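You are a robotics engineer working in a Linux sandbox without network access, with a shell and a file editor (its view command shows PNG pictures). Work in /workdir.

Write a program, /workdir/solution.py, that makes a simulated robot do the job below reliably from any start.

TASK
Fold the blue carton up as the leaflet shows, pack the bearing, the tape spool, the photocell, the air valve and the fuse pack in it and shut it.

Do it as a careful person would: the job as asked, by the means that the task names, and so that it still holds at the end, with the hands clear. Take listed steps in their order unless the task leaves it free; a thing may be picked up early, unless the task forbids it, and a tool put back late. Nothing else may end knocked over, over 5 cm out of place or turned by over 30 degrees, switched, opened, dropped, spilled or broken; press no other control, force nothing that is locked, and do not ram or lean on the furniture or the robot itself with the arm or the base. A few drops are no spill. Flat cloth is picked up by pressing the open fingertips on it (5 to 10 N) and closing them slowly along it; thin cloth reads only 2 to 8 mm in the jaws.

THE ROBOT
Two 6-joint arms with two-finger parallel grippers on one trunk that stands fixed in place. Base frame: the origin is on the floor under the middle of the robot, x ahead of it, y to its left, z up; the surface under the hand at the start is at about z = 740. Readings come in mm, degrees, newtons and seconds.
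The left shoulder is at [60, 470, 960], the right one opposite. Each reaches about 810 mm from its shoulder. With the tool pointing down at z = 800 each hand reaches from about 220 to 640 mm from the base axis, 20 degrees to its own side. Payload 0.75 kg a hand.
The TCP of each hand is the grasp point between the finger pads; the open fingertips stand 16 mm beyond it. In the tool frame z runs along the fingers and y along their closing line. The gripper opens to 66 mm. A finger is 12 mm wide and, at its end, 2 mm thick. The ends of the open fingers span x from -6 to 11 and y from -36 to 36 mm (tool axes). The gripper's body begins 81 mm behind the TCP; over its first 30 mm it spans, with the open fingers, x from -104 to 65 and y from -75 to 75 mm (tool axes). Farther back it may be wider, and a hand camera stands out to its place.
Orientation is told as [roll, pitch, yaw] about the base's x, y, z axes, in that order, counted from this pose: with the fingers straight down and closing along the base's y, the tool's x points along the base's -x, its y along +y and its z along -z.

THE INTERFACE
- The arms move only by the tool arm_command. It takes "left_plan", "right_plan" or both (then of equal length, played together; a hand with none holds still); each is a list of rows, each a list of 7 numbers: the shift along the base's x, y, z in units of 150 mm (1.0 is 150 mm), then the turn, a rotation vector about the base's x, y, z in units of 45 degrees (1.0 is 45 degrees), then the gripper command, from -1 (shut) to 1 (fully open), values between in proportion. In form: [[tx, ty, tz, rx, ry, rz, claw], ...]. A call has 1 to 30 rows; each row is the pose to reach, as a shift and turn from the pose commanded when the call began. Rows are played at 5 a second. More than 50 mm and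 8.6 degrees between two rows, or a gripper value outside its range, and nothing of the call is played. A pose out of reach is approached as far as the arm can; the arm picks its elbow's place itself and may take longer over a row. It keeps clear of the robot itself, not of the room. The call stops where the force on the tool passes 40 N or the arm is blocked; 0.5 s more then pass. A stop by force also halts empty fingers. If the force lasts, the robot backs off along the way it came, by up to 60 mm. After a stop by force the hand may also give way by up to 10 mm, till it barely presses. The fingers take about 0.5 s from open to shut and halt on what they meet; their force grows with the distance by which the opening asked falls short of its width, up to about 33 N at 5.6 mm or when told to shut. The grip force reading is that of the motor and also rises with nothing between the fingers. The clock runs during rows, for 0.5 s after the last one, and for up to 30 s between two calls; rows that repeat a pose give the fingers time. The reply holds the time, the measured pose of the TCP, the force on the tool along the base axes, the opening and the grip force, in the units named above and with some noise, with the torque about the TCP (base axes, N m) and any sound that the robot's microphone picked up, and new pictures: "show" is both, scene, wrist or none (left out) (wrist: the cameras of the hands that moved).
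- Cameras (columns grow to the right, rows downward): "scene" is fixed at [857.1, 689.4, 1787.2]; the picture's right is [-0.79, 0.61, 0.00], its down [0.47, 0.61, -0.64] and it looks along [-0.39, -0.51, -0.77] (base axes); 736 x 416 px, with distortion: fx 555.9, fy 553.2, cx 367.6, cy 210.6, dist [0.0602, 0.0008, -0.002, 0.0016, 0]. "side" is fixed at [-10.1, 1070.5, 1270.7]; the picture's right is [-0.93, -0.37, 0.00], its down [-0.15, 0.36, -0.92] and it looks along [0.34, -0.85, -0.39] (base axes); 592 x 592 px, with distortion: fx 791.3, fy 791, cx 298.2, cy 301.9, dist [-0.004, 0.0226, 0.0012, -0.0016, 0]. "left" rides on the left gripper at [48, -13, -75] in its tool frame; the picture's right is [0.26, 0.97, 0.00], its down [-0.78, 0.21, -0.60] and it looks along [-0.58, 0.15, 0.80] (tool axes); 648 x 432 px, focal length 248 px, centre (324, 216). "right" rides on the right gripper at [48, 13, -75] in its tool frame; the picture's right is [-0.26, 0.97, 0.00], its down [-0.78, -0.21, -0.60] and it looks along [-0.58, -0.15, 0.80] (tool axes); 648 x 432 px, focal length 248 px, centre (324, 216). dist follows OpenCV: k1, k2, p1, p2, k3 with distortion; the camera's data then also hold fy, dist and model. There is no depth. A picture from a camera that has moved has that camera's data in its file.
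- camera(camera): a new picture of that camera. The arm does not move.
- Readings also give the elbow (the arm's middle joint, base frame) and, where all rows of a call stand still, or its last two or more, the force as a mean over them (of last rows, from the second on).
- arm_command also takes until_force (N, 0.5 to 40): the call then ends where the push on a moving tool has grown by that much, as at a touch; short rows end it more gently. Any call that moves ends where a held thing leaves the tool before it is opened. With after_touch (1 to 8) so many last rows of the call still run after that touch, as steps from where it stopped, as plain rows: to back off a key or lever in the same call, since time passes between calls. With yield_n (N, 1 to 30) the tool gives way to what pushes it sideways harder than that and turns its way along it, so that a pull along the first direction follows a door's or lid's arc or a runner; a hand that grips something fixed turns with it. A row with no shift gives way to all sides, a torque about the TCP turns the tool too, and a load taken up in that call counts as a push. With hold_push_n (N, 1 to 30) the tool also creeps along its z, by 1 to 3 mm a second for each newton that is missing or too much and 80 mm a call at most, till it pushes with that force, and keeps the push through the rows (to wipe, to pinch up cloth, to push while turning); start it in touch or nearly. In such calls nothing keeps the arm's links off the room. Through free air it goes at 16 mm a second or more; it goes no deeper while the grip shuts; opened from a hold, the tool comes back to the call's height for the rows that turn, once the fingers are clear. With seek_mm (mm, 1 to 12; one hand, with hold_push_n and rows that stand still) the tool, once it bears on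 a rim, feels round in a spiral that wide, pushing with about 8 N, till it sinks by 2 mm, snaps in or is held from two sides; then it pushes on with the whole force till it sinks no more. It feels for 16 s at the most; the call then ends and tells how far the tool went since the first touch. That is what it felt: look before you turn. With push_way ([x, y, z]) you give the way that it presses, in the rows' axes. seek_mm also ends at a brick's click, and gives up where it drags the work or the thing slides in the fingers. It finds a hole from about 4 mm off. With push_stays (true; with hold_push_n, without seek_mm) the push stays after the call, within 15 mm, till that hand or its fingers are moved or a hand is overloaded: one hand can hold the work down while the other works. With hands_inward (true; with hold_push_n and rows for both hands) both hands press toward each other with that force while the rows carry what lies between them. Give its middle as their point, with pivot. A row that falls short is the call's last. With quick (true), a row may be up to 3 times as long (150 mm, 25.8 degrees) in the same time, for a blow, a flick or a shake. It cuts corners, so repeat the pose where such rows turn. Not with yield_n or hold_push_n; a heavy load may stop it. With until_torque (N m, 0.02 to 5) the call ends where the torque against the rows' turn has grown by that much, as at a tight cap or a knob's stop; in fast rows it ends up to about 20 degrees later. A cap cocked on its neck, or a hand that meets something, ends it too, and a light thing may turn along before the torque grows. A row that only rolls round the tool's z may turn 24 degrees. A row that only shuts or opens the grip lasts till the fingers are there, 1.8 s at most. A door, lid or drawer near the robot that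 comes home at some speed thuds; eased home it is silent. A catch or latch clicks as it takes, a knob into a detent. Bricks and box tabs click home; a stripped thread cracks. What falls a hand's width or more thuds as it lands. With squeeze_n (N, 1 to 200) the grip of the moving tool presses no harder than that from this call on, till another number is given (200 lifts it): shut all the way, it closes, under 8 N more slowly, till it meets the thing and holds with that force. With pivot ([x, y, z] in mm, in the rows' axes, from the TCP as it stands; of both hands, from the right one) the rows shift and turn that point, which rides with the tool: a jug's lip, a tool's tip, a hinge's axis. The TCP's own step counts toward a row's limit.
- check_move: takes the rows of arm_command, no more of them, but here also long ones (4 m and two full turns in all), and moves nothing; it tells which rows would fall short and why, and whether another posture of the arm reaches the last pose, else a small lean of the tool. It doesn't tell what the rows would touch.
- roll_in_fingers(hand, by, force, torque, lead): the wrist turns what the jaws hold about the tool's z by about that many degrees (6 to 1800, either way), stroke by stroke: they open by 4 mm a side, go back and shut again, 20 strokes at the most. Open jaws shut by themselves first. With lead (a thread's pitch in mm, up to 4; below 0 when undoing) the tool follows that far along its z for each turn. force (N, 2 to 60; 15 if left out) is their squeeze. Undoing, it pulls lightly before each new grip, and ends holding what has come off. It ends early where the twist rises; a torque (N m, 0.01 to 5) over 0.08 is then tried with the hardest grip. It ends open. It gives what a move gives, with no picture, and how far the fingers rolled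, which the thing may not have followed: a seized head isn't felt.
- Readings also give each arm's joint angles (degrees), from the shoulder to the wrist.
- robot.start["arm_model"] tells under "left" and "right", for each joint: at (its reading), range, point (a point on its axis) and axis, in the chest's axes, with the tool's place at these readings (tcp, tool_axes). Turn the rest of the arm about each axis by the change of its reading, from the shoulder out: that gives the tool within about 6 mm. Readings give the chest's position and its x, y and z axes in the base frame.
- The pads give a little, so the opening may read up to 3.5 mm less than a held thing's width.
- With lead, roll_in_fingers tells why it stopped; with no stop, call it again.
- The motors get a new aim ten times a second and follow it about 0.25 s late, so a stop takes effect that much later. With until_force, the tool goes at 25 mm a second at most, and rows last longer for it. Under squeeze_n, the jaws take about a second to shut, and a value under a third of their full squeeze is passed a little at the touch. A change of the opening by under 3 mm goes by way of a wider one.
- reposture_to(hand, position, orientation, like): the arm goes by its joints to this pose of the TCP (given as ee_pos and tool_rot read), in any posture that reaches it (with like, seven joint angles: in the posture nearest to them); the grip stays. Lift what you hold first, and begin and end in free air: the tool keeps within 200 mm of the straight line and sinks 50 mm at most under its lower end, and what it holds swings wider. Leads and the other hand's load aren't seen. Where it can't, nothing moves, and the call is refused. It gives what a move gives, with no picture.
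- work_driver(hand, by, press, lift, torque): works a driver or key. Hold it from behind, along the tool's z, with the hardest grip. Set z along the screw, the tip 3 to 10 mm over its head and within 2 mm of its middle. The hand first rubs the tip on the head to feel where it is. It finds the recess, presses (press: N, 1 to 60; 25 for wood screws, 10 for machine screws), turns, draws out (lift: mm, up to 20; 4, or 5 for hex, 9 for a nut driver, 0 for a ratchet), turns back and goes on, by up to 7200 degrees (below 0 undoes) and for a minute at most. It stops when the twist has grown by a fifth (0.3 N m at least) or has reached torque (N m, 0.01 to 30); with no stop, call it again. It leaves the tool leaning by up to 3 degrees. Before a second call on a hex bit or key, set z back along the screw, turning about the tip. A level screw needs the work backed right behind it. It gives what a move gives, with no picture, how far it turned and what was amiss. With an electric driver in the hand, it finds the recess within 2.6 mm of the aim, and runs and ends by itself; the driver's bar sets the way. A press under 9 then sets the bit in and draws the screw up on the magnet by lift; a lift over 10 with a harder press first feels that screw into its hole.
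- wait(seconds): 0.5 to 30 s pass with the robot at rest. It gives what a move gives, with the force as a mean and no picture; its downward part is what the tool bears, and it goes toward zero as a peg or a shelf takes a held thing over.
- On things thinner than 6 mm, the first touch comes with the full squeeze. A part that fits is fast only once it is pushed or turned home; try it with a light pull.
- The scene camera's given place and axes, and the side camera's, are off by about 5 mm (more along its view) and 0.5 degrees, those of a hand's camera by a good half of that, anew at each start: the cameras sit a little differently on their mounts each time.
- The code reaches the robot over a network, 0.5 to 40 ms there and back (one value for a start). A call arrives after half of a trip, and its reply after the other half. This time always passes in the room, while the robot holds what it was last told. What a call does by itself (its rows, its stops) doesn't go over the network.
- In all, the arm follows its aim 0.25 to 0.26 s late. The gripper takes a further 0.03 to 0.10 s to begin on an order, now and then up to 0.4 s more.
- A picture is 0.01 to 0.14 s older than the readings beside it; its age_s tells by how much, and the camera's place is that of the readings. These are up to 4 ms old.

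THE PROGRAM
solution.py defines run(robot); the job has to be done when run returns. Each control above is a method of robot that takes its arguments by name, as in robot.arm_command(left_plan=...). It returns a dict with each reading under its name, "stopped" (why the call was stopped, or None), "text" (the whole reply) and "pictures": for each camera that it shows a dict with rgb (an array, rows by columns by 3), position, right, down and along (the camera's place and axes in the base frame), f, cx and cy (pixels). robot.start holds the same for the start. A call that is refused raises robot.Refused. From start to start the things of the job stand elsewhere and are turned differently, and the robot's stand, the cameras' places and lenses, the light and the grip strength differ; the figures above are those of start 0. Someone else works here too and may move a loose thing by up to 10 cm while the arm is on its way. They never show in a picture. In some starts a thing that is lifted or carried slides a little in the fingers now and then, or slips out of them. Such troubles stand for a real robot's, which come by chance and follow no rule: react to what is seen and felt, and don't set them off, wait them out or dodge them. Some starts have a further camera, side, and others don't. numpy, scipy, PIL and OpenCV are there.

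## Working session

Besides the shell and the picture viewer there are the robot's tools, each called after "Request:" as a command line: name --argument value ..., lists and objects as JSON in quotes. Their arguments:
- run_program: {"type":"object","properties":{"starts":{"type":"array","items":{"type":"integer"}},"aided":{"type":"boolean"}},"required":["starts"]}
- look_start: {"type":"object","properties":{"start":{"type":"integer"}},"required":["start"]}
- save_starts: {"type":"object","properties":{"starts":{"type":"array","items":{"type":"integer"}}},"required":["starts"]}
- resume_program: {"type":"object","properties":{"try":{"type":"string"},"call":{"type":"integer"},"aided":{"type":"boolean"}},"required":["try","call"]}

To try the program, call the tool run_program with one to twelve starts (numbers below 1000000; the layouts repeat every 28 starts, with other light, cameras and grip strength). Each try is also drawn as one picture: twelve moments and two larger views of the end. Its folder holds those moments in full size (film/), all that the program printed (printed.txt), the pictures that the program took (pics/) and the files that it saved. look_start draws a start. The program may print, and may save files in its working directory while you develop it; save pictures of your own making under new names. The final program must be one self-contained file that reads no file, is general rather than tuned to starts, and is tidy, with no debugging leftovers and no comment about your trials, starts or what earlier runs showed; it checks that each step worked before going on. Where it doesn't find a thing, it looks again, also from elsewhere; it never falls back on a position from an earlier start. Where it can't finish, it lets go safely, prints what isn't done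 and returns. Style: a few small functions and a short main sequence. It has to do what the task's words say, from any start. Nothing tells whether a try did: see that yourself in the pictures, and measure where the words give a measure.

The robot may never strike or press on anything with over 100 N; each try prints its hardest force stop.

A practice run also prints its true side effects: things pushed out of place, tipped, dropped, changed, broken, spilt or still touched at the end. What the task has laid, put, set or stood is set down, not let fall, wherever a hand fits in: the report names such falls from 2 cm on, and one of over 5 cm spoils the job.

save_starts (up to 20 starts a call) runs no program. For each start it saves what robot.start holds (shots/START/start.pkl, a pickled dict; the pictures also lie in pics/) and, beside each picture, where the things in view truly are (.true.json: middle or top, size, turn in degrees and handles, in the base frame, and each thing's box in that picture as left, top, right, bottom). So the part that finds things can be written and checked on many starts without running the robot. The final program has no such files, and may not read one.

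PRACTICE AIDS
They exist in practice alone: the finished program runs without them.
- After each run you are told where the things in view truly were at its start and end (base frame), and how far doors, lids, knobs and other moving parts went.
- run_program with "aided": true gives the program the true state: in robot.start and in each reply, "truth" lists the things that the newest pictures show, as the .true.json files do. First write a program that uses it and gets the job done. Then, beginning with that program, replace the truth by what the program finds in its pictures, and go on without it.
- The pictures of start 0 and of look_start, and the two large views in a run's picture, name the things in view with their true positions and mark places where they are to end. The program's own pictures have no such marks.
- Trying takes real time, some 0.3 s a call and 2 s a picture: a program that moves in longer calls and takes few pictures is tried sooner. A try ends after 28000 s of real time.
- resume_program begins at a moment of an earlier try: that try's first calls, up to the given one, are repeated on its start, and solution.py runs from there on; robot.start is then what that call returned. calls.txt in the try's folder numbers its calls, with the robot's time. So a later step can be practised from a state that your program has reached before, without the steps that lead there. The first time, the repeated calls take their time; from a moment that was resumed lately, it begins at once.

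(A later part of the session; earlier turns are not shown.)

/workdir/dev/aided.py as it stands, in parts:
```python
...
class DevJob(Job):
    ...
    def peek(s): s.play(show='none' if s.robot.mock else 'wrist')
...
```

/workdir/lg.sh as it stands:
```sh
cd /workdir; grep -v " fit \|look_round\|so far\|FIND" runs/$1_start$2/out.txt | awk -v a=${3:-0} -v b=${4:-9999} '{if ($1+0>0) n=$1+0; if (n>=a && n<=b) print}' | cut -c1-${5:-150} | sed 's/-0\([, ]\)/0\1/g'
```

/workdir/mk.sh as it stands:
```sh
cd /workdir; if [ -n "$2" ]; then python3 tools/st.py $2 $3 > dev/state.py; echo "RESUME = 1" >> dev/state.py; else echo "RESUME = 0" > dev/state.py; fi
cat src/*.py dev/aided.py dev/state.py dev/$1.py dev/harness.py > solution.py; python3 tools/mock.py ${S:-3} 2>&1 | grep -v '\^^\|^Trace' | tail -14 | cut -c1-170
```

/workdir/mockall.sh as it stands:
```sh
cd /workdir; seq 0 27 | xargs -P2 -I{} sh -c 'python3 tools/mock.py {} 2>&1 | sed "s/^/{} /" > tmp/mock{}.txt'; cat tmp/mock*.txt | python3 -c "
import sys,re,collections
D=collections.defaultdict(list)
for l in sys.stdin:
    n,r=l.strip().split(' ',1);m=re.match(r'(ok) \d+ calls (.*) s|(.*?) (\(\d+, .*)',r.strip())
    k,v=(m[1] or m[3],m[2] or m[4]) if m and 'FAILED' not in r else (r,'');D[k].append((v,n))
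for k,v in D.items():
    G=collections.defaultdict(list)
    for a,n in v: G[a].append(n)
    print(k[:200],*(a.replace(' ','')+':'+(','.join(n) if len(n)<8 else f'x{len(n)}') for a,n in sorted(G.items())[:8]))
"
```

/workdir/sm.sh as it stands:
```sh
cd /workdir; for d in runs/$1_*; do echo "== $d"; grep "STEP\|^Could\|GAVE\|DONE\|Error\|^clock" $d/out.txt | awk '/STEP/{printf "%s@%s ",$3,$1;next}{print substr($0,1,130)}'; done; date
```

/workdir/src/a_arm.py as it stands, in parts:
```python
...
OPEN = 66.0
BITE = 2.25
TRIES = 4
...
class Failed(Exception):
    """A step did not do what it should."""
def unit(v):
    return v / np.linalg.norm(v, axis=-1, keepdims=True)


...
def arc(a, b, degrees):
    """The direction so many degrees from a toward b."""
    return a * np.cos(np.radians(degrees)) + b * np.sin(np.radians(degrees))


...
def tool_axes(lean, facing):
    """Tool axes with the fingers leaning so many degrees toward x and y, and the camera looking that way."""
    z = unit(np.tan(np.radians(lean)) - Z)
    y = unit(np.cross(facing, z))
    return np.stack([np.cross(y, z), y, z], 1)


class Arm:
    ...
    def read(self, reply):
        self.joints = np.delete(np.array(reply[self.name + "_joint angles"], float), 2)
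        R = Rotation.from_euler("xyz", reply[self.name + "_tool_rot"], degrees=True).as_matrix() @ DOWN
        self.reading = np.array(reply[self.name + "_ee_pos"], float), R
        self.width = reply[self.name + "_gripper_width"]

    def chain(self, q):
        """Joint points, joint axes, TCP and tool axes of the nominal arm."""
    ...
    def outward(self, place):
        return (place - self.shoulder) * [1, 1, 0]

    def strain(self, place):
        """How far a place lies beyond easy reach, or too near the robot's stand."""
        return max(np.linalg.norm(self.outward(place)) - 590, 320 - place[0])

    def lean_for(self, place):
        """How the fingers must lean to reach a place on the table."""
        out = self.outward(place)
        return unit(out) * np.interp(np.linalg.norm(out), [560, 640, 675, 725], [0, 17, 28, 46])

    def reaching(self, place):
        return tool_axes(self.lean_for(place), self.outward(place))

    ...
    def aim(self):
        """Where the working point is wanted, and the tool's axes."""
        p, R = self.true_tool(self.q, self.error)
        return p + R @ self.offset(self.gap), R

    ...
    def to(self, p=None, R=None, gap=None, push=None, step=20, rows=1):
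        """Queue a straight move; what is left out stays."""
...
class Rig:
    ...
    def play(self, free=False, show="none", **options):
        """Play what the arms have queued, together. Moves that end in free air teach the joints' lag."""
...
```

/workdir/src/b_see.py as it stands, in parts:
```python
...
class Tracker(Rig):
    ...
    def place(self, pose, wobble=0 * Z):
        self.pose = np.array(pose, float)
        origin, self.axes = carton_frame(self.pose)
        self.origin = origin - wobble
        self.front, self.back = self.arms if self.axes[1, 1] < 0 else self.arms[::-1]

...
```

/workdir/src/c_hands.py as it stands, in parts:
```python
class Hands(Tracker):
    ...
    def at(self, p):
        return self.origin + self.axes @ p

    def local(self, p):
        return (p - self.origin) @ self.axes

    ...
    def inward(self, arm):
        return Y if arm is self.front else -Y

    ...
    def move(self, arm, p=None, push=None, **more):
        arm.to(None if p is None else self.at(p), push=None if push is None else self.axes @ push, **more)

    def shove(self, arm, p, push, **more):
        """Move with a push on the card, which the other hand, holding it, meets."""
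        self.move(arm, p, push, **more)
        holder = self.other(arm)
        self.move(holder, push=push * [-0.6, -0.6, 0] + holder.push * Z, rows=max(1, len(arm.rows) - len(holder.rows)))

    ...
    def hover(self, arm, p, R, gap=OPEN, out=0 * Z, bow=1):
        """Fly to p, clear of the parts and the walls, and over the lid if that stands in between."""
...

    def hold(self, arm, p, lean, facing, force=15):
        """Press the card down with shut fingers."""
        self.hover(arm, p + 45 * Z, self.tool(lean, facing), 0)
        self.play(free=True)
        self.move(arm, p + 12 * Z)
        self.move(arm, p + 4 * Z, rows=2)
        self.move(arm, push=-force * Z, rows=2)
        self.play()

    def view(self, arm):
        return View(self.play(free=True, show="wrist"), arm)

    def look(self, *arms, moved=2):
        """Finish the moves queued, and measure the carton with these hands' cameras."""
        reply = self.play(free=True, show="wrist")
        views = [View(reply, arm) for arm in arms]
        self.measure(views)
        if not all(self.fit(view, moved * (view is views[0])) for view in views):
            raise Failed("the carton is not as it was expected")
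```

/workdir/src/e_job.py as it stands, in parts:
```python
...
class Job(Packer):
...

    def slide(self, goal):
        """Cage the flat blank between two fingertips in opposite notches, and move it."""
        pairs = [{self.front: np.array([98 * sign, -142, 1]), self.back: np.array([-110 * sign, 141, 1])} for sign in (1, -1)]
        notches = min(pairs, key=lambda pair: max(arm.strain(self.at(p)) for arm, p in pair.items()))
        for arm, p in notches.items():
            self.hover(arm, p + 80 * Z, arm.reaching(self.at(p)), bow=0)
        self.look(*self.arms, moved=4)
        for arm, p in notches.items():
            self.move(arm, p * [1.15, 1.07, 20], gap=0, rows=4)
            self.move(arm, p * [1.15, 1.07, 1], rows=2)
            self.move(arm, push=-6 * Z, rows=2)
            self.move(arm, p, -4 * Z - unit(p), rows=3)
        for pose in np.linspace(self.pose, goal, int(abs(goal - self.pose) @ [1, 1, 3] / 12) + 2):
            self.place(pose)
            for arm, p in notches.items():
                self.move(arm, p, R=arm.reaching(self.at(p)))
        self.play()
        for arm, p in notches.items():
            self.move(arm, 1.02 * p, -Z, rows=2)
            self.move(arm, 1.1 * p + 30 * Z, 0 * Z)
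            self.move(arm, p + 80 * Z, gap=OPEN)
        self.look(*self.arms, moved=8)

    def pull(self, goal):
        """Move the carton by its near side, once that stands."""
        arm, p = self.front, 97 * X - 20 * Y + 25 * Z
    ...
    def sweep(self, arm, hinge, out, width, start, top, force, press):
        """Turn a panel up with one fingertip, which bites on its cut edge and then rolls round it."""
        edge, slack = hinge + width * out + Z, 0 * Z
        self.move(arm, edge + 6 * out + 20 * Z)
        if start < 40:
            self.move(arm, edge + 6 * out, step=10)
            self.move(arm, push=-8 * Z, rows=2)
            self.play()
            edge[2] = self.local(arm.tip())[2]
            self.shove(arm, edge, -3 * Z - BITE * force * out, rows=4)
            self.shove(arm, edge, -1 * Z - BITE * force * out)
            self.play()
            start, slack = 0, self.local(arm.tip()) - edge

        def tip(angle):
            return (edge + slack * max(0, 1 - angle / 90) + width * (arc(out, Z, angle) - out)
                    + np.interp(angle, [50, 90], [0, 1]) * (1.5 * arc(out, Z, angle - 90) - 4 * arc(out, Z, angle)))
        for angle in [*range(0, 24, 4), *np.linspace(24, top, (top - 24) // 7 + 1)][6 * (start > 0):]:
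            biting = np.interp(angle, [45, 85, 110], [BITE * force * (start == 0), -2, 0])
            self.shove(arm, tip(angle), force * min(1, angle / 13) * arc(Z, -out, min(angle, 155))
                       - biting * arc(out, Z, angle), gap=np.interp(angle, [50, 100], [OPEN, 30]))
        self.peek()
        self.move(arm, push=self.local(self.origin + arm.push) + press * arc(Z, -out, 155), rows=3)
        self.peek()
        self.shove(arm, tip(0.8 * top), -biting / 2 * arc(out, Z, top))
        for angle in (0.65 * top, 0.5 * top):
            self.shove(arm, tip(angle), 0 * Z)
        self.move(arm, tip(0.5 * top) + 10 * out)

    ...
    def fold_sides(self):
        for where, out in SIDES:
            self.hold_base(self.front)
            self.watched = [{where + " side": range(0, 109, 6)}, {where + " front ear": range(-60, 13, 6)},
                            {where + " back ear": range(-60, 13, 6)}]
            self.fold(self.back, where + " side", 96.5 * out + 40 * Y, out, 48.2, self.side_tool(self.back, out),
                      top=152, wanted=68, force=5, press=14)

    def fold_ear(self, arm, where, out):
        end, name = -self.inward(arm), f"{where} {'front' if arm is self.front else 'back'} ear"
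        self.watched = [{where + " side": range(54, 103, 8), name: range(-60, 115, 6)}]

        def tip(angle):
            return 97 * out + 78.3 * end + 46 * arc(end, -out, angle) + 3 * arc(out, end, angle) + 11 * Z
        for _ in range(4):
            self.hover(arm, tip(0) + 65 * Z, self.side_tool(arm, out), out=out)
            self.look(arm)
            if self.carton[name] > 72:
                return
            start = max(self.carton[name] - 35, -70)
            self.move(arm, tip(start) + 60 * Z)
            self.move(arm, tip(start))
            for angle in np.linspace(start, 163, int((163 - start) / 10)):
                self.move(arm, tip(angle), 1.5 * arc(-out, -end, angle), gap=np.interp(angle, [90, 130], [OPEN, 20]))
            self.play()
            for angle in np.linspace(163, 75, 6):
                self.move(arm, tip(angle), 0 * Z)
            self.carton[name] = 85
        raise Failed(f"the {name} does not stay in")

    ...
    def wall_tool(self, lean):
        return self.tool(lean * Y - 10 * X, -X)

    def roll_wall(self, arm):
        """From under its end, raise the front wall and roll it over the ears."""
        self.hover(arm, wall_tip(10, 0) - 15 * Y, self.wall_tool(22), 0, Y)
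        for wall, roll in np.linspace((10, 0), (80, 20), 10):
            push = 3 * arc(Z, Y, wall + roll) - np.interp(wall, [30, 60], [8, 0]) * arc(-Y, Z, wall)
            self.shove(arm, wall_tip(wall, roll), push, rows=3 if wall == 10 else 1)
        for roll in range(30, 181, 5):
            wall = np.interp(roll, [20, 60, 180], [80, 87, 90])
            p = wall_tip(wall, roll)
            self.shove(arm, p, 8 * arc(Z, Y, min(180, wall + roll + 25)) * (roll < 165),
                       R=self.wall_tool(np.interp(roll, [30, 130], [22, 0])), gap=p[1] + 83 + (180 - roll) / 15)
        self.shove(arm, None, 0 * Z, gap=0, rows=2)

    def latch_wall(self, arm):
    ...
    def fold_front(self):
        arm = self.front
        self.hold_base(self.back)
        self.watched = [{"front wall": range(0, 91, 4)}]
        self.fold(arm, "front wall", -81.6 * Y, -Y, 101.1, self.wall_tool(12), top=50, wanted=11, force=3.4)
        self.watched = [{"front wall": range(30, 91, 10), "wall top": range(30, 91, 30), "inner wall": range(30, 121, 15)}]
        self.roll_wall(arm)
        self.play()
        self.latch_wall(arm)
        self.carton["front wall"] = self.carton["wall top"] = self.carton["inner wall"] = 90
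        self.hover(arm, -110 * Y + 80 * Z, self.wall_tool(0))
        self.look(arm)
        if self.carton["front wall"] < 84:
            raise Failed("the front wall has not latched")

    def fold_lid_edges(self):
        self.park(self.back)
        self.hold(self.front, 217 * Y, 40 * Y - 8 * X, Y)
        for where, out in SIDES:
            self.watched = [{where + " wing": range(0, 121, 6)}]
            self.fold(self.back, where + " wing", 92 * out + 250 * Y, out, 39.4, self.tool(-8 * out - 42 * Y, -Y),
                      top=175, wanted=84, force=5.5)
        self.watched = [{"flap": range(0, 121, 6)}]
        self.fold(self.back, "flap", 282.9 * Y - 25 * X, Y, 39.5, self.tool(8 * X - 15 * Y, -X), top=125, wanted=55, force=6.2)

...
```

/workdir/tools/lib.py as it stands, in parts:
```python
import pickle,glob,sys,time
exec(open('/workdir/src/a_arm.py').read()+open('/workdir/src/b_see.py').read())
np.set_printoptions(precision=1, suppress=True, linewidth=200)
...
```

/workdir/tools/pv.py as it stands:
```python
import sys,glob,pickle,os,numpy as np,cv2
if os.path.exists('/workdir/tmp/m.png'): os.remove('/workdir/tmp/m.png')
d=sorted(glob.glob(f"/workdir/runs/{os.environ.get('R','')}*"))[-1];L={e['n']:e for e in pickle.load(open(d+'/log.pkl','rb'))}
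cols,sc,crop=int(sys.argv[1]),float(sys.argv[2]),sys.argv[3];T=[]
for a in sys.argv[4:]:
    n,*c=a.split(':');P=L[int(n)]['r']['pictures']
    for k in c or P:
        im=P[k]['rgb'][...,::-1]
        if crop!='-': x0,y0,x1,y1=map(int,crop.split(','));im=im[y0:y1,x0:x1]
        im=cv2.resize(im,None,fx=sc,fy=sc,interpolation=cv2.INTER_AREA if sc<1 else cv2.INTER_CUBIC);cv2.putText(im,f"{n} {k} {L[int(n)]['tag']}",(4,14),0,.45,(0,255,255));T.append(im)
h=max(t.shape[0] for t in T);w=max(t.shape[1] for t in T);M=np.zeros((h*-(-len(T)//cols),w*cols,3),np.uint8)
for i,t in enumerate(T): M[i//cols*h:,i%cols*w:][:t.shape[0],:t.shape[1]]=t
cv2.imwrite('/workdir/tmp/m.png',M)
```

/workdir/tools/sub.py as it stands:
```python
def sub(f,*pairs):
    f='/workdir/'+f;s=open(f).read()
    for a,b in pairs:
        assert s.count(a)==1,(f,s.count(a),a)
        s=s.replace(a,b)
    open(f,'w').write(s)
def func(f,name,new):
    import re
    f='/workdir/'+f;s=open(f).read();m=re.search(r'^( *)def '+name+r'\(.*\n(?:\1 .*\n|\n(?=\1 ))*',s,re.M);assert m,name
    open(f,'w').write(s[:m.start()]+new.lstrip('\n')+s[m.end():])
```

```bash
cd /workdir && python3 - <<'E'
exec(open('tools/sub.py').read())
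sub('src/e_job.py',("gap=p[1] + 83 + (180 - roll) / 15)\n","gap=p[1] + 83 + (180 - roll) / 15)\n            if roll > 70 and roll % 10 == 0: self.peek()  # dev\n"),
("rows=3)\n            self.play()\n        arm.to(gap=40","rows=3)\n            self.peek()\n        arm.to(gap=40"))
E
printf "TRIES = 1\ndef main(j): go(j)\n" > dev/one.py; S=0 sh mk.sh one 057_start0 105
```

```text
ok 196 calls 247 s
```

Request:
resume_program --try "057_start0" --call 105 --aided true

```text
start 0: the program ran to its end; ended at 328 s after 9 calls; force stops 1, the hardest at 40 N; side effects: none; picture: runs/059_start0/film.png
truly, at the start (base frame, mm): blue carton middle [452.0, 33.0, 741.0], turned 154.0 degrees; bearing middle [345.0, 330.0, 749.0], turned 102.0 degrees; blue carton inside top [451.0, 32.0, 743.0], turned 154.0 degrees; tape spool middle [496.0, 269.0, 749.0], turned -50.0 degrees; photocell middle [323.0, 240.0, 749.0], turned 54.0 degrees; air valve middle [385.0, -416.0, 750.0], turned -107.0 degrees; fuse pack middle [590.0, -228.0, 749.0], turned 32.0 degrees; blue carton right front ear middle [392.0, 183.0, 741.0], turned to -0.0 degrees (shut 90.0, open 0.0); blue carton right side middle [344.0, 87.0, 741.0], turned to 0.0 degrees (shut 90.0, open 0.0); blue carton front wall middle [499.0, 128.0, 741.0], turned to -0.0 degrees (shut 90.0, open 0.0); blue carton wall top middle [511.0, 153.0, 741.0], turned to -0.0 degrees (shut 90.0, open 0.0); blue carton inner wall middle [523.0, 177.0, 741.0], turned to 0.0 degrees (shut 90.0, open 0.0); blue carton lid middle [360.0, -151.0, 741.0], turned to 0.0 degrees (shut 90.0, open 0.0); blue carton right lid wing middle [259.0, -105.0, 741.0], turned to 0.0 degrees (shut 90.0, open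 0.0); blue carton lid flap middle [317.0, -237.0, 741.0], turned to 0.0 degrees (shut 90.0, open 0.0); blue carton back wall middle [405.0, -61.0, 741.0], turned to -0.0 degrees (shut 90.0, open 0.0)
truly, at the end (base frame, mm): blue carton middle [397.0, 9.0, 741.0], turned 177.0 degrees; bearing middle [345.0, 330.0, 749.0], turned 102.0 degrees; blue carton inside top [397.0, 7.0, 743.0], turned 177.0 degrees; tape spool middle [496.0, 269.0, 749.0], turned -50.0 degrees; photocell middle [449.0, 374.0, 749.0], turned 54.0 degrees; air valve middle [385.0, -416.0, 750.0], turned -107.0 degrees; fuse pack middle [590.0, -228.0, 749.0], turned 32.0 degrees; blue carton inner wall middle [402.0, 120.0, 811.0], turned to 3.8 degrees (shut 90.0, open 0.0); blue carton wall top middle [402.0, 119.0, 784.0], turned to 30.5 degrees (shut 90.0, open 0.0); blue carton front wall middle [401.0, 105.0, 761.0], turned to 54.2 degrees (shut 90.0, open 0.0); blue carton left front ear middle [474.0, 88.0, 771.0], turned to 82.6 degrees (shut 90.0, open 0.0); blue carton right front ear middle [327.0, 92.0, 771.0], turned to 87.0 degrees (shut 90.0, open 0.0); blue carton right back ear middle [318.0, -66.0, 771.0], turned to 89.7 degrees (shut 90.0, open 0.0); blue carton left back ear middle [469.0, -75.0, 771.0], turned to 83.7 degrees (shut 90.0, open 0.0); blue carton back wall middle [392.0, -97.0, 742.0], turned to 0.1 degrees (shut 90.0, open 0.0); blue carton right side middle [295.0, 14.0, 765.0], turned to 78.0 degrees (shut 90.0, open 0.0)
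truly, parts that move: blue carton right front ear turns from 90 (shut) to 0 (open) degrees: -0 at the start, -0 to 129.9 on the way, 87 at the end; blue carton right side turns from 90 (shut) to 0 (open) degrees: 0 at the start, 0 to 80.6 on the way, 78 at the end; blue carton front wall turns from 90 (shut) to 0 (open) degrees: -0 at the start, -0 to 96.4 on the way, 54.2 at the end; blue carton wall top turns from 90 (shut) to 0 (open) degrees: -0 at the start, -0.2 to 59 on the way, 30.5 at the end; blue carton inner wall turns from 90 (shut) to 0 (open) degrees: 0 at the start, -0.1 to 16.4 on the way, 3.8 at the end; blue carton lid turns from 90 (shut) to 0 (open) degrees: 0 at the start, 0 to 0 on the way, -0 at the end; blue carton right lid wing turns from 90 (shut) to 0 (open) degrees: 0 at the start, 0 to 0 on the way, 0 at the end; blue carton lid flap turns from 90 (shut) to 0 (open) degrees: 0 at the start, 0 to 0 on the way, 0 at the end
```

```bash
cd /workdir && sh lg.sh 059 0 0 999 170 | sed 's/ r [-0-9,]* e [-0-9,]* F [-0-9,]* w0\/2[0-9] l/ l/' | head -70
```

```text
105 STEP 5 fold and latch the front wall 310.4
106 fold l 1,-189,72 e 1,0,0 F 0,-1,3 w66/0 iw=1 wt=1 fw=20
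106 FIT l ok (78, 78) pose 397,9,178 err 4,-1,0 wob 0,0,0 fw 20/20
107 roll_wall l 2,-51,67 e  F 6,-6,6 w41/0
108 roll_wall l 2,-48,63 e 2,-2,-3 F 4,-6,8 w44/0 [394, 12, 741, 178, 0] wt=54 iw=14 fw=96 lfe=121 rfe=129 rs=78
109 roll_wall l 1,-46,61 e 1,-2,1 F 10,-12,18 w44/0 [394, 11, 741, 178, 0] wt=56 lfe=123
110 roll_wall l 1,-46,60 e 1,-3,7 F 14,-18,24 w44/0 wt=57 iw=16 lfe=124 rfe=127
111 roll_wall l 0,-45,59 e 0,-2,14 F 17,-20,29 w43/0 [395, 10, 741, 178, 0]
112 roll_wall l -2,-43,60 e -2,2,21 F -3,3,5 w47/0 [397, 9, 741, 177, 0] wt=59 lfe=126
112    !! stopped in row 2 (left hand): the force on the tool passed its limit at 40 N (the readings are from after the stop); the commanded pose is now the measured one
Could not fold and latch the front wall: stopped in row 2 (left hand): the force on the tool passed its limit at 40 N (the readings are from after the stop); the commande
113 let_go l -2,-47,115 e 0,-1,-5 F -1,0,-4 w57/0
114 let_go r 1,43,114 e 2,2,-6 F 0,-1,-5 w10/0
GAVE UP
clock 328.4
```

```bash
cd /workdir && python3 tools/pv.py 2 1 - 111:left 111:right
```

```text
(no output)
```

View /workdir/tmp/m.png

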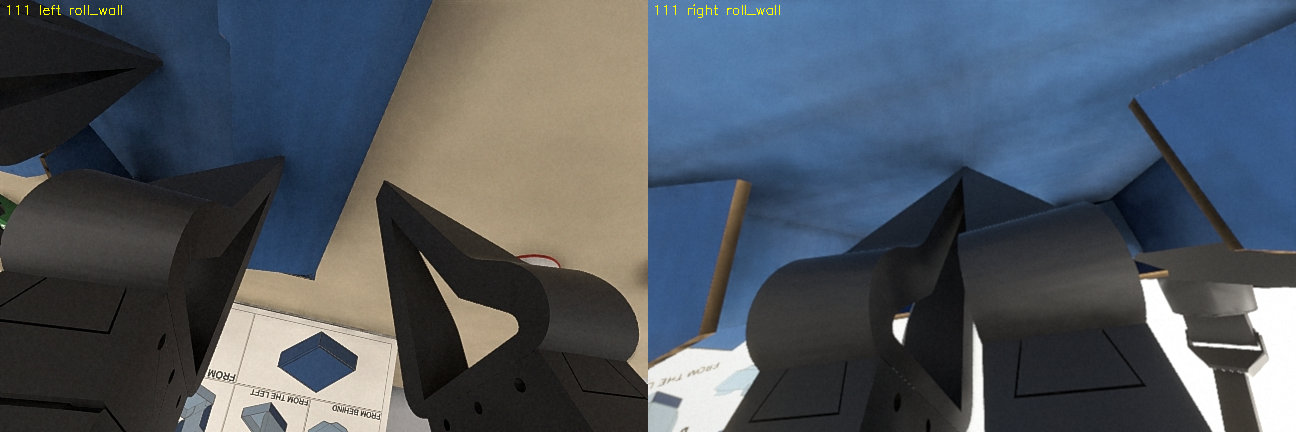

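```bash
cd /workdir && python3 - <<'E'
exec(open('tools/sub.py').read())
f='src/e_job.py'
func(f,'sweep','''
    def sweep(self, arm, hinge, out, width, start, top):
        """Turn a panel up with one fingertip, which bites on its cut edge and then rolls round it."""
        edge, slack, bite = hinge + width * out + Z, 0 * Z, BITE * (start < 40)
        self.move(arm, edge + 6 * out + 20 * Z)
        if bite:
            edge[2] = self.touch({arm: edge + 6 * out})[arm]
            self.shove(arm, edge, -3 * Z - bite * out, rows=5)
            self.shove(arm, edge, -1 * Z - bite * out)
            self.play()
            slack = self.local(arm.tip()) - edge

        def tip(angle):
            return (edge + slack * max(0, 1 - angle / 90) + width * (arc(out, Z, angle) - out)
                    + np.interp(angle, [50, 90], [0, 1]) * (1.5 * arc(out, Z, angle - 90) - 4 * arc(out, Z, angle)))
        for angle in [*range(0, 24, 4), *np.linspace(24, top, (top - 24) // 7 + 1)][0 if bite else 6:]:
            biting = np.interp(angle, [45, 85, 110], [bite, -2, 0])
            self.shove(arm, tip(angle), 220 / width * min(1, angle / 13) * arc(Z, -out, min(angle, 155))
                       - biting * arc(out, Z, angle), gap=np.interp(angle, [50, 100], [OPEN, 30]))
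        self.peek()
        for force in range(12, 33, 4):
            if top > 150 and arm.force < 29 and self.local(arm.tip())[2] > edge[2] + 13:
                self.move(arm, push=force * arc(Z, -out, 160), rows=2)
                self.peek()
        self.move(arm, push=-biting / 2 * arc(out, Z, top))
        for angle in (0.8 * top, 0.65 * top, 0.5 * top):
            self.shove(arm, tip(angle), 0 * Z)
        self.move(arm, tip(0.5 * top) + 10 * out)
''')
func(f,'fold','''
    def fold(self, arm, name, hinge, out, width, R, top, wanted):
        """Pry a panel up and bend it over, until it springs back no farther than to the angle wanted."""
        for _ in range(8):
            self.hover(arm, hinge + (width + 6) * out + 72 * Z, R, out=out)
            self.look(arm, moved=3)
            angle = sum(self.carton[crease] for crease in self.watched[0])
            if angle >= wanted:
                return
            self.sweep(arm, hinge, out, width, angle, top if angle > 8 else 45)
            self.carton[name] = wanted if angle > 8 else 12
        raise Failed(f"the {name} does not stay up")
''')
func(f,'slide','''
    def slide(self, goal):
        """Cage the flat blank between two fingertips in opposite notches, and move it."""
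        pairs = [{self.front: np.array([98.0 * sign, -142, 0]), self.back: np.array([-110.0 * sign, 141, 0])}
                 for sign in (1, -1)]
        notches = min(pairs, key=lambda pair: max(arm.strain(self.at(p)) for arm, p in pair.items()))
        for arm, p in notches.items():
            self.hover(arm, p + 80 * Z, arm.trailing(self.at(p)), bow=0)
        self.look(*self.arms, moved=4)
        for arm, p in notches.items():
            self.move(arm, p * [1.15, 1.07, 0] + 20 * Z, gap=0, rows=4)
        for arm, height in self.touch({arm: p * [1.15, 1.07, 0] + Z for arm, p in notches.items()}).items():
            notches[arm][2] = height
        for pose in np.linspace(self.pose, goal, int(abs(goal - self.pose) @ [1, 1, 3] / 12) + 2):
            self.place(pose)
            for arm, p in notches.items():
                way = unit(p - self.local(arm.aim()[0]))
                self.move(arm, p, 2 * way - unit(p) - 3 * Z, R=arm.trailing(self.at(p)), step=12)
        self.play()
        for arm, p in notches.items():
            arm.to(arm.tip(), push=0 * Z)
            self.move(arm, 1.1 * p + 30 * Z)
            self.move(arm, p + 80 * Z, gap=OPEN)
        self.look(*self.arms, moved=8)
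''')
sub(f,(", force=5, press=14",""),(", force=5.5",""),(", force=6.2",""),
('''[{"front wall": range(0, 91, 4)}]
        self.fold(arm, "front wall", -81.6 * Y, -Y, 101.1, self.wall_tool(12), top=50, wanted=11, force=3.4)
''','''[{"front wall": range(0, 91, 10), "wall top": range(0, 91, 45), "inner wall": range(0, 101, 10)}]
        self.fold(arm, "inner wall", -131 * Y, -Y, 51.7, self.wall_tool(12), top=55, wanted=12)
'''),
('''        end, name = -self.inward(arm), f"{where} {'front' if arm is self.front else 'back'} ear"
''','''        end, name = -self.inward(arm), f"{where} {'front' if arm is self.front else 'back'} ear"
        top = 135 if arm is self.front else 163
'''),("self.carton[name] > 72","self.carton[name] > top / 2 - 10"),("np.linspace(start, 163, int((163 - start) / 10))","np.linspace(start, top, int((top - start) / 10))"),("np.linspace(163, 75, 6)","np.linspace(top, top / 2 - 7, 6)"),("self.carton[name] = 85","self.carton[name] = top / 2"),
("roll > 70 and roll % 10 == 0","roll in (60, 90, 120, 150)"))
sub('src/a_arm.py',("BITE = 2.25","BITE = 14.0"),('''reply[self.name + "_gripper_width"]
''','''reply[self.name + "_gripper_width"]
        self.force = np.linalg.norm(reply[self.name + "_ft_force"])
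'''))
func('src/a_arm.py','reaching','''
    def trailing(self, place):
        """Tool axes with which a fingertip slides on the table without digging in."""
        out = self.outward(place)
        return tool_axes(self.lean_for(place) + unit(out) * np.interp(np.linalg.norm(out), [380, 540], [-22, 0]), out)
''')
sub('src/c_hands.py',("force=15","force=16"),('''    def view(self, arm):''','''    def touch(self, places):
        """Set fingertips down on the table, and return the heights at which they meet it."""
        for arm, p in places.items():
            self.move(arm, p, step=10)
            self.move(arm, push=-7 * Z, rows=2)
        self.play()
        return {arm: self.local(arm.tip())[2] for arm in places}

    def view(self, arm):'''))
E
printf "TRIES = 1\ndef main(j): go(j, 1)\n" > dev/h4.py; sh mk.sh h4 && sh mockall.sh; sh mk.sh one
```

```text
ok 17 calls 31 s
ok 20:20,25,6,7,8 21:17 22:22,23 31:3 32:12,14,15,16 33:10,2 34:18,5 35:0,24
ok 166 calls 451 s
```

Request:
run_program --starts '[3,8,20,0]' --aided true

```text
start 3: the program ran to its end; ended at 239 s after 88 calls; force stops 0; side effects: none; picture: runs/060_start3/film.png
truly, at the start (base frame, mm): blue carton middle [396.0, 20.0, 741.0], turned 173.0 degrees; bearing middle [374.0, 360.0, 749.0], turned -137.0 degrees; blue carton inside top [396.0, 19.0, 743.0], turned 173.0 degrees; tape spool middle [529.0, 282.0, 749.0], turned 66.0 degrees; photocell middle [266.0, 235.0, 749.0], turned -103.0 degrees; air valve middle [468.0, -368.0, 750.0], turned -5.0 degrees; fuse pack middle [299.0, -407.0, 749.0], turned -82.0 degrees; blue carton right front ear middle [291.0, 142.0, 741.0], turned to -0.0 degrees (shut 90.0, open 0.0); blue carton front wall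 middle [410.0, 125.0, 741.0], turned to -0.0 degrees (shut 90.0, open 0.0); blue carton wall top middle [414.0, 152.0, 741.0], turned to -0.0 degrees (shut 90.0, open 0.0); blue carton inner wall middle [417.0, 179.0, 741.0], turned to 0.0 degrees (shut 90.0, open 0.0); blue carton right side middle [277.0, 36.0, 741.0], turned to 0.0 degrees (shut 90.0, open 0.0); blue carton right lid wing middle [260.0, -173.0, 741.0], turned to 0.0 degrees (shut 90.0, open 0.0); blue carton lid middle [370.0, -184.0, 741.0], turned to 0.0 degrees (shut 90.0, open 0.0); blue carton back wall middle [383.0, -85.0, 741.0], turned to -0.0 degrees (shut 90.0, open 0.0); blue carton right back ear middle [263.0, -68.0, 741.0], turned to 0.0 degrees (shut 90.0, open 0.0)
truly, at the end (base frame, mm): blue carton middle [399.0, 11.0, 741.0], turned 178.0 degrees; bearing middle [374.0, 360.0, 749.0], turned -137.0 degrees; blue carton inside top [399.0, 10.0, 743.0], turned 178.0 degrees; tape spool middle [529.0, 282.0, 749.0], turned 66.0 degrees; photocell middle [266.0, 235.0, 749.0], turned -103.0 degrees; air valve middle [471.0, -403.0, 750.0], turned -4.0 degrees; fuse pack middle [299.0, -407.0, 749.0], turned -82.0 degrees; blue carton inner wall middle [402.0, 103.0, 796.0], turned to 69.7 degrees (shut 90.0, open 0.0); blue carton wall top middle [403.0, 124.0, 782.0], turned to 33.3 degrees (shut 90.0, open 0.0); blue carton front wall middle [403.0, 108.0, 760.0], turned to 50.8 degrees (shut 90.0, open 0.0); blue carton left front ear middle [470.0, 89.0, 767.0], turned to 85.7 degrees (shut 90.0, open 0.0); blue carton right front ear middle [334.0, 94.0, 766.0], turned to 85.8 degrees (shut 90.0, open 0.0); blue carton right back ear middle [326.0, -64.0, 766.0], turned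 to 89.9 degrees (shut 90.0, open 0.0); blue carton left back ear middle [466.0, -71.0, 766.0], turned to 87.4 degrees (shut 90.0, open 0.0); blue carton back wall middle [395.0, -94.0, 742.0], turned to 0.0 degrees (shut 90.0, open 0.0); blue carton left side middle [496.0, 8.0, 766.0], turned to 88.0 degrees (shut 90.0, open 0.0)
truly, parts that move: blue carton right front ear turns from 90 (shut) to 0 (open) degrees: -0 at the start, -78.9 to 160.3 on the way, 85.8 at the end; blue carton front wall turns from 90 (shut) to 0 (open) degrees: -0 at the start, -0 to 92.1 on the way, 50.8 at the end; blue carton wall top turns from 90 (shut) to 0 (open) degrees: -0 at the start, -0 to 60.6 on the way, 33.3 at the end; blue carton inner wall turns from 90 (shut) to 0 (open) degrees: 0 at the start, -0.9 to 121.6 on the way, 69.7 at the end; blue carton right side turns from 90 (shut) to 0 (open) degrees: 0 at the start, 0 to 161.3 on the way, 88.2 at the end; blue carton right lid wing turns from 90 (shut) to 0 (open) degrees: 0 at the start, 0 to 0 on the way, 0 at the end; blue carton lid turns from 90 (shut) to 0 (open) degrees: 0 at the start, -0.2 to 0 on the way, -0.1 at the end; blue carton back wall turns from 90 (shut) to 0 (open) degrees: -0 at the start, -0 to 0.3 on the way, 0 at the end

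start 8: the program ran to its end; ended at 292 s after 106 calls; force stops 0; side effects: none; picture: runs/060_start8/film.png
truly, at the start (base frame, mm): blue carton middle [462.0, 4.0, 741.0], turned 167.0 degrees; bearing middle [310.0, 318.0, 749.0], turned -162.0 degrees; blue carton inside top [462.0, 3.0, 743.0], turned 167.0 degrees; tape spool middle [392.0, 268.0, 749.0], turned 166.0 degrees; photocell middle [677.0, 280.0, 749.0], turned 93.0 degrees; air valve middle [406.0, -379.0, 750.0], turned 75.0 degrees; fuse pack middle [498.0, -388.0, 749.0], turned -138.0 degrees; blue carton right front ear middle [370.0, 137.0, 741.0], turned to -0.0 degrees (shut 90.0, open 0.0); blue carton right side middle [345.0, 32.0, 741.0], turned to 0.0 degrees (shut 90.0, open 0.0); blue carton front wall middle [487.0, 107.0, 741.0], turned to -0.0 degrees (shut 90.0, open 0.0); blue carton wall top middle [493.0, 134.0, 741.0], turned to -0.0 degrees (shut 90.0, open 0.0); blue carton inner wall middle [499.0, 160.0, 741.0], turned to 0.0 degrees (shut 90.0, open 0.0); blue carton right back ear middle [321.0, -70.0, 741.0], turned to 0.0 degrees (shut 90.0, open 0.0); blue carton right lid wing middle [306.0, -174.0, 741.0], turned to 0.0 degrees (shut 90.0, open 0.0); blue carton back wall middle [438.0, -99.0, 741.0], turned to -0.0 degrees (shut 90.0, open 0.0); blue carton lid middle [414.0, -196.0, 741.0], turned to 0.0 degrees (shut 90.0, open 0.0)
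truly, at the end (base frame, mm): blue carton middle [399.0, 13.0, 741.0], turned -178.0 degrees; bearing middle [310.0, 318.0, 749.0], turned -162.0 degrees; blue carton inside top [399.0, 11.0, 743.0], turned -178.0 degrees; tape spool middle [392.0, 268.0, 749.0], turned 166.0 degrees; photocell middle [677.0, 280.0, 749.0], turned 93.0 degrees; air valve middle [406.0, -379.0, 750.0], turned 75.0 degrees; fuse pack middle [498.0, -388.0, 749.0], turned -138.0 degrees; blue carton inner wall middle [396.0, 104.0, 796.0], turned to 69.9 degrees (shut 90.0, open 0.0); blue carton wall top middle [395.0, 125.0, 782.0], turned to 33.3 degrees (shut 90.0, open 0.0); blue carton front wall middle [395.0, 110.0, 760.0], turned to 51.1 degrees (shut 90.0, open 0.0); blue carton left front ear middle [464.0, 96.0, 767.0], turned to 85.7 degrees (shut 90.0, open 0.0); blue carton right front ear middle [328.0, 91.0, 766.0], turned to 85.7 degrees (shut 90.0, open 0.0); blue carton right back ear middle [331.0, -68.0, 766.0], turned to 90.2 degrees (shut 90.0, open 0.0); blue carton left back ear middle [472.0, -63.0, 766.0], turned to 89.5 degrees (shut 90.0, open 0.0); blue carton back wall middle [403.0, -93.0, 742.0], turned to 0.0 degrees (shut 90.0, open 0.0); blue carton right side middle [302.0, 9.0, 766.0], turned to 88.1 degrees (shut 90.0, open 0.0)
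truly, parts that move: blue carton right front ear turns from 90 (shut) to 0 (open) degrees: -0 at the start, -78.9 to 159.8 on the way, 85.7 at the end; blue carton right side turns from 90 (shut) to 0 (open) degrees: 0 at the start, 0 to 161.4 on the way, 88.1 at the end; blue carton front wall turns from 90 (shut) to 0 (open) degrees: -0 at the start, -0.1 to 91.2 on the way, 51.1 at the end; blue carton wall top turns from 90 (shut) to 0 (open) degrees: -0 at the start, -0.8 to 60.8 on the way, 33.3 at the end; blue carton inner wall turns from 90 (shut) to 0 (open) degrees: 0 at the start, -0.8 to 121.2 on the way, 69.9 at the end; blue carton right back ear turns from 90 (shut) to 0 (open) degrees: 0 at the start, -78.8 to 172 on the way, 90.2 at the end; blue carton right lid wing turns from 90 (shut) to 0 (open) degrees: 0 at the start, 0 to 0 on the way, 0 at the end; blue carton back wall turns from 90 (shut) to 0 (open) degrees: -0 at the start, -0 to 0.5 on the way, 0 at the end

start 20: the program ran to its end; ended at 233 s after 84 calls; force stops 0; side effects: none; picture: runs/060_start20/film.png
truly, at the start (base frame, mm): blue carton middle [381.0, -75.0, 741.0], turned 8.0 degrees; bearing middle [306.0, 414.0, 749.0], turned -148.0 degrees; blue carton inside top [381.0, -74.0, 743.0], turned 8.0 degrees; tape spool middle [399.0, 374.0, 749.0], turned -29.0 degrees; photocell middle [542.0, 328.0, 749.0], turned -20.0 degrees; air valve middle [288.0, -320.0, 750.0], turned 106.0 degrees; fuse pack middle [400.0, -410.0, 749.0], turned -151.0 degrees; blue carton left side middle [262.0, -92.0, 741.0], turned to 0.0 degrees (shut 90.0, open 0.0); blue carton front wall middle [396.0, -180.0, 741.0], turned to -0.0 degrees (shut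 90.0, open 0.0); blue carton left front ear middle [277.0, -199.0, 741.0], turned to -0.0 degrees (shut 90.0, open 0.0); blue carton wall top middle [400.0, -207.0, 741.0], turned to -0.0 degrees (shut 90.0, open 0.0); blue carton lid middle [352.0, 129.0, 741.0], turned to 0.0 degrees (shut 90.0, open 0.0); blue carton inner wall middle [404.0, -234.0, 741.0], turned to 0.0 degrees (shut 90.0, open 0.0); blue carton lid flap middle [338.0, 224.0, 741.0], turned to 0.0 degrees (shut 90.0, open 0.0); blue carton left lid wing middle [242.0, 116.0, 741.0], turned to 0.0 degrees (shut 90.0, open 0.0); blue carton back wall middle [366.0, 29.0, 741.0], turned to -0.0 degrees (shut 90.0, open 0.0)
truly, at the end (base frame, mm): blue carton middle [395.0, -18.0, 741.0], turned -4.0 degrees; bearing middle [306.0, 414.0, 749.0], turned -148.0 degrees; blue carton inside top [395.0, -16.0, 743.0], turned -4.0 degrees; tape spool middle [399.0, 374.0, 749.0], turned -29.0 degrees; photocell middle [542.0, 328.0, 749.0], turned -20.0 degrees; air valve middle [288.0, -320.0, 750.0], turned 106.0 degrees; fuse pack middle [400.0, -410.0, 749.0], turned -151.0 degrees; blue carton inner wall middle [389.0, -111.0, 798.0], turned to 69.5 degrees (shut 90.0, open 0.0); blue carton wall top middle [388.0, -130.0, 782.0], turned to 27.5 degrees (shut 90.0, open 0.0); blue carton front wall middle [389.0, -114.0, 760.0], turned to 50.9 degrees (shut 90.0, open 0.0); blue carton right front ear middle [458.0, -102.0, 767.0], turned to 85.6 degrees (shut 90.0, open 0.0); blue carton left back ear middle [329.0, 65.0, 766.0], turned to 90.0 degrees (shut 90.0, open 0.0); blue carton right back ear middle [470.0, 56.0, 766.0], turned to 88.9 degrees (shut 90.0, open 0.0); blue carton left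 front ear middle [322.0, -94.0, 767.0], turned to 85.6 degrees (shut 90.0, open 0.0); blue carton back wall middle [401.0, 88.0, 742.0], turned to 0.0 degrees (shut 90.0, open 0.0); blue carton left side middle [298.0, -11.0, 766.0], turned to 88.0 degrees (shut 90.0, open 0.0)
truly, parts that move: blue carton left side turns from 90 (shut) to 0 (open) degrees: 0 at the start, 0 to 161.4 on the way, 88 at the end; blue carton front wall turns from 90 (shut) to 0 (open) degrees: -0 at the start, -0 to 91.8 on the way, 50.9 at the end; blue carton left front ear turns from 90 (shut) to 0 (open) degrees: -0 at the start, -78.9 to 162.7 on the way, 85.6 at the end; blue carton wall top turns from 90 (shut) to 0 (open) degrees: -0 at the start, -0.1 to 60.6 on the way, 27.5 at the end; blue carton lid turns from 90 (shut) to 0 (open) degrees: 0 at the start, -0.2 to 0 on the way, -0.1 at the end; blue carton inner wall turns from 90 (shut) to 0 (open) degrees: 0 at the start, -0.1 to 124.2 on the way, 69.5 at the end; blue carton lid flap turns from 90 (shut) to 0 (open) degrees: 0 at the start, 0 to 0 on the way, 0 at the end; blue carton left lid wing turns from 90 (shut) to 0 (open) degrees: 0 at the start, 0 to 0 on the way, 0 at the end

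start 0: the program ran to its end; ended at 44 s after 16 calls; force stops 0; side effects: none; picture: runs/060_start0/film.png
truly, at the start (base frame, mm): blue carton middle [452.0, 33.0, 741.0], turned 154.0 degrees; bearing middle [345.0, 330.0, 749.0], turned 102.0 degrees; blue carton inside top [451.0, 32.0, 743.0], turned 154.0 degrees; tape spool middle [496.0, 269.0, 749.0], turned -50.0 degrees; photocell middle [323.0, 240.0, 749.0], turned 54.0 degrees; air valve middle [385.0, -416.0, 750.0], turned -107.0 degrees; fuse pack middle [590.0, -228.0, 749.0], turned 32.0 degrees; blue carton right front ear middle [392.0, 183.0, 741.0], turned to -0.0 degrees (shut 90.0, open 0.0); blue carton right side middle [344.0, 87.0, 741.0], turned to 0.0 degrees (shut 90.0, open 0.0); blue carton front wall middle [499.0, 128.0, 741.0], turned to -0.0 degrees (shut 90.0, open 0.0); blue carton wall top middle [511.0, 153.0, 741.0], turned to -0.0 degrees (shut 90.0, open 0.0); blue carton inner wall middle [523.0, 177.0, 741.0], turned to 0.0 degrees (shut 90.0, open 0.0); blue carton lid middle [360.0, -151.0, 741.0], turned to 0.0 degrees (shut 90.0, open 0.0); blue carton right lid wing middle [259.0, -105.0, 741.0], turned to 0.0 degrees (shut 90.0, open 0.0); blue carton lid flap middle [317.0, -237.0, 741.0], turned to 0.0 degrees (shut 90.0, open 0.0); blue carton back wall middle [405.0, -61.0, 741.0], turned to -0.0 degrees (shut 90.0, open 0.0)
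truly, at the end (base frame, mm): blue carton middle [452.0, 33.0, 741.0], turned 154.0 degrees; bearing middle [345.0, 330.0, 749.0], turned 102.0 degrees; blue carton inside top [451.0, 32.0, 743.0], turned 154.0 degrees; tape spool middle [496.0, 269.0, 749.0], turned -50.0 degrees; photocell middle [451.0, 373.0, 749.0], turned 54.0 degrees; air valve middle [385.0, -416.0, 750.0], turned -107.0 degrees; fuse pack middle [590.0, -228.0, 749.0], turned 32.0 degrees; blue carton lid flap middle [317.0, -237.0, 741.0], turned to 0.0 degrees (shut 90.0, open 0.0); blue carton right lid wing middle [259.0, -105.0, 741.0], turned to 0.0 degrees (shut 90.0, open 0.0); blue carton lid middle [360.0, -151.0, 741.0], turned to 0.0 degrees (shut 90.0, open 0.0); blue carton right front ear middle [392.0, 183.0, 741.0], turned to -0.0 degrees (shut 90.0, open 0.0); blue carton left lid wing middle [457.0, -203.0, 741.0], turned to 0.0 degrees (shut 90.0, open 0.0); blue carton inner wall middle [523.0, 177.0, 741.0], turned to 0.0 degrees (shut 90.0, open 0.0); blue carton back wall middle [405.0, -61.0, 741.0], turned to -0.0 degrees (shut 90.0, open 0.0); blue carton right back ear middle [297.0, -7.0, 741.0], turned to 0.0 degrees (shut 90.0, open 0.0); blue carton wall top middle [511.0, 153.0, 741.0], turned to -0.0 degrees (shut 90.0, open 0.0)
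truly, parts that move: blue carton right front ear turns from 90 (shut) to 0 (open) degrees: -0 at the start, -0 to -0 on the way, -0 at the end; blue carton right side turns from 90 (shut) to 0 (open) degrees: 0 at the start, 0 to 0 on the way, 0 at the end; blue carton front wall turns from 90 (shut) to 0 (open) degrees: -0 at the start, -0 to -0 on the way, -0 at the end; blue carton wall top turns from 90 (shut) to 0 (open) degrees: -0 at the start, -0 to -0 on the way, -0 at the end; blue carton inner wall turns from 90 (shut) to 0 (open) degrees: 0 at the start, 0 to 0 on the way, 0 at the end; blue carton lid turns from 90 (shut) to 0 (open) degrees: 0 at the start, 0 to 0 on the way, 0 at the end; blue carton right lid wing turns from 90 (shut) to 0 (open) degrees: 0 at the start, 0 to 0 on the way, 0 at the end; blue carton lid flap turns from 90 (shut) to 0 (open) degrees: 0 at the start, 0 to 0 on the way, 0 at the end
```

```bash
cd /workdir && sh sm.sh 060; cat > an.sh <<'E'
cd /workdir; awk -v a=${3:-0} -v b=${4:-9999} '$1+0>=a && $1+0<=b && /=/ {s="";for(i=3;i<=NF;i++) if($i~/=/) s=s" "$i; printf "%s%s%s;", $1, substr($2,1,2), s} /STEP/ && $1+0>=a && $1+0<=b {print ""}' runs/$1_start$2/out.txt | grep .
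E
for s in 3 8 20 0; do echo == $s; sh an.sh 060 $s; done
```

```text
== runs/060_start0
0@0 Could not clear room for the blank: the air valve is not to be seen
GAVE UP
clock 44.2
== runs/060_start20
0@0 1@8 2@12 3@46 4@52 5@61 Could not fold and latch the front wall: the front wall has not latched
GAVE UP
clock 232.8
== runs/060_start3
0@0 1@13 2@17 3@50 4@56 5@65 Could not fold and latch the front wall: the front wall has not latched
GAVE UP
clock 239.4
== runs/060_start8
0@0 1@8 2@12 3@50 4@56 5@67 Could not fold and latch the front wall: the front wall has not latched
GAVE UP
clock 291.8
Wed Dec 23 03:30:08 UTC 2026
== 3
24sw rs=8;28sw rs=145 rbe=-20 rfe=-20;29sw rs=152 rbe=-44 rfe=-44;30sw rs=159 rbe=-70 rfe=-70;31sw rs=160 rbe=-75 rfe=-75;32sw rbe=-77 rfe=-77;34sw rs=161 rbe=-79 rfe=-79;35fo rs=93 rbe=-42 rfe=-42;39sw ls=15;43sw ls=138 lbe=-6 lfe=-6;44sw ls=143 lbe=-17 lfe=-17;45sw ls=146 lbe=-26 lfe=-26;46sw ls=149 lbe=-35 lfe=-35;47sw ls=158 lbe=-64 lfe=-66;48sw lfe=-70;50fo ls=90 lbe=-32 lfe=-36;
53fo lbe=88 ls=82;56fo rbe=90 rs=83;
62fo lfe=75 ls=77;65fo rfe=82 rs=80;
69sw iw=15 wt=16 fw=4;70fo iw=-1 wt=3 fw=0;73sw iw=15 wt=28;74fo iw=1 wt=13;75ro iw=12 wt=40 fw=92 lfe=100 rfe=102;76ro wt=48 iw=37 lfe=104 rfe=104 rs=82;77ro wt=38 iw=60 lfe=102 rfe=102;78ro iw=99 fw=88 wt=53 lfe=89 rfe=89 rs=86;80la iw=122 fw=91 wt=58 rs=88;84la iw=119 wt=60;86fo iw=70 wt=33 fw=51 lfe=86 rfe=86;
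== 8
19sw rs=8;23sw rs=70;24fo rs=33;27sw rs=144 rbe=-19 rfe=-19;28sw rs=150 rbe=-40 rfe=-40;29sw rs=158 rbe=-66 rfe=-66;30sw rs=159 rbe=-72 rfe=-72;31sw rs=160 rbe=-76 rfe=-76;32sw rbe=-78 rfe=-78;33sw rbe=-79 rfe=-79;34fo rs=93 rbe=-41 rfe=-41;38sw ls=16;43sw ls=137 lbe=-4 lfe=-4;44sw ls=143 lbe=-16 lfe=-16;45sw ls=146 lbe=-26 lfe=-26;46sw ls=150 lbe=-38 lfe=-38;47sw lbe=-63 ls=158 lfe=-68;49sw lfe=-71;50fo ls=90 lbe=-32 lfe=-36;
53fo lbe=90 ls=82;56fo rbe=90 rs=83;
62fo lfe=76 ls=75;64fo ls=90;67fo rfe=82 rs=81;
71sw iw=14 wt=14 fw=4;72fo iw=-1 wt=-1 fw=1;75sw iw=14 wt=14 fw=4;76fo iw=-0 wt=-0 fw=1;79sw iw=13 wt=13 fw=5;80fo iw=1 wt=0 fw=-0;83sw iw=15 wt=16 fw=4;84fo iw=1 wt=5 fw=-0;87sw iw=15 wt=27 fw=3;88fo iw=1 wt=10 fw=0;91sw iw=12 wt=31 fw=13;92fo iw=1 wt=13 ls=89 fw=0;93ro iw=12 wt=43 fw=91 lfe=96 rfe=97;94ro wt=48 iw=48 rs=83;95ro wt=41 iw=85 lfe=93 rfe=93 rs=84;96ro iw=104 fw=89 wt=46 lfe=89 rfe=89 rs=86;98la iw=121 fw=91 wt=58 rs=88;102la iw=119 wt=60;104fo iw=70 wt=33 fw=52 lfe=86 rfe=86;
== 20
19sw ls=36;20fo ls=12;23sw ls=145 lbe=-20 lfe=-20;24sw ls=153 lbe=-48 lfe=-48;25sw ls=160 lbe=-73 lfe=-73;26sw lbe=-76 lfe=-76;27sw ls=161 lbe=-78 lfe=-78;30fo ls=93 lbe=-42 lfe=-42;34sw rs=16;39sw rs=138 rbe=-6 rfe=-6;40sw rs=143 rbe=-16 rfe=-16;41sw rs=147 rbe=-27 rfe=-27;42sw rs=150 rbe=-40 rfe=-40;43sw rs=158 rbe=-63 rfe=-69;44sw rfe=-71;46fo rs=90 rbe=-32 rfe=-36;
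49fo rbe=89 rs=83 rfe=-39;52fo lbe=90 ls=83;
56fo rfe=-37;58fo rfe=75 rs=79;61fo lfe=83 ls=81;
65sw iw=15 wt=19 fw=3;66fo iw=-0 wt=9 fw=0;69sw iw=12 wt=35 fw=12;70fo iw=1 wt=15 fw=0;71ro iw=15 wt=41 fw=92 rfe=98 lfe=100;72ro wt=32 iw=62 rfe=96 lfe=97 rs=81;73ro iw=92 wt=30 rfe=93 lfe=93 rs=83;74ro iw=107 wt=32 fw=89 rfe=90 lfe=90 rs=84;76la iw=124 fw=91 wt=51 rs=88;77la iw=121 wt=58;80la iw=120 wt=60;82fo iw=70 wt=28 fw=52 rfe=86 ls=88;
== 0
```

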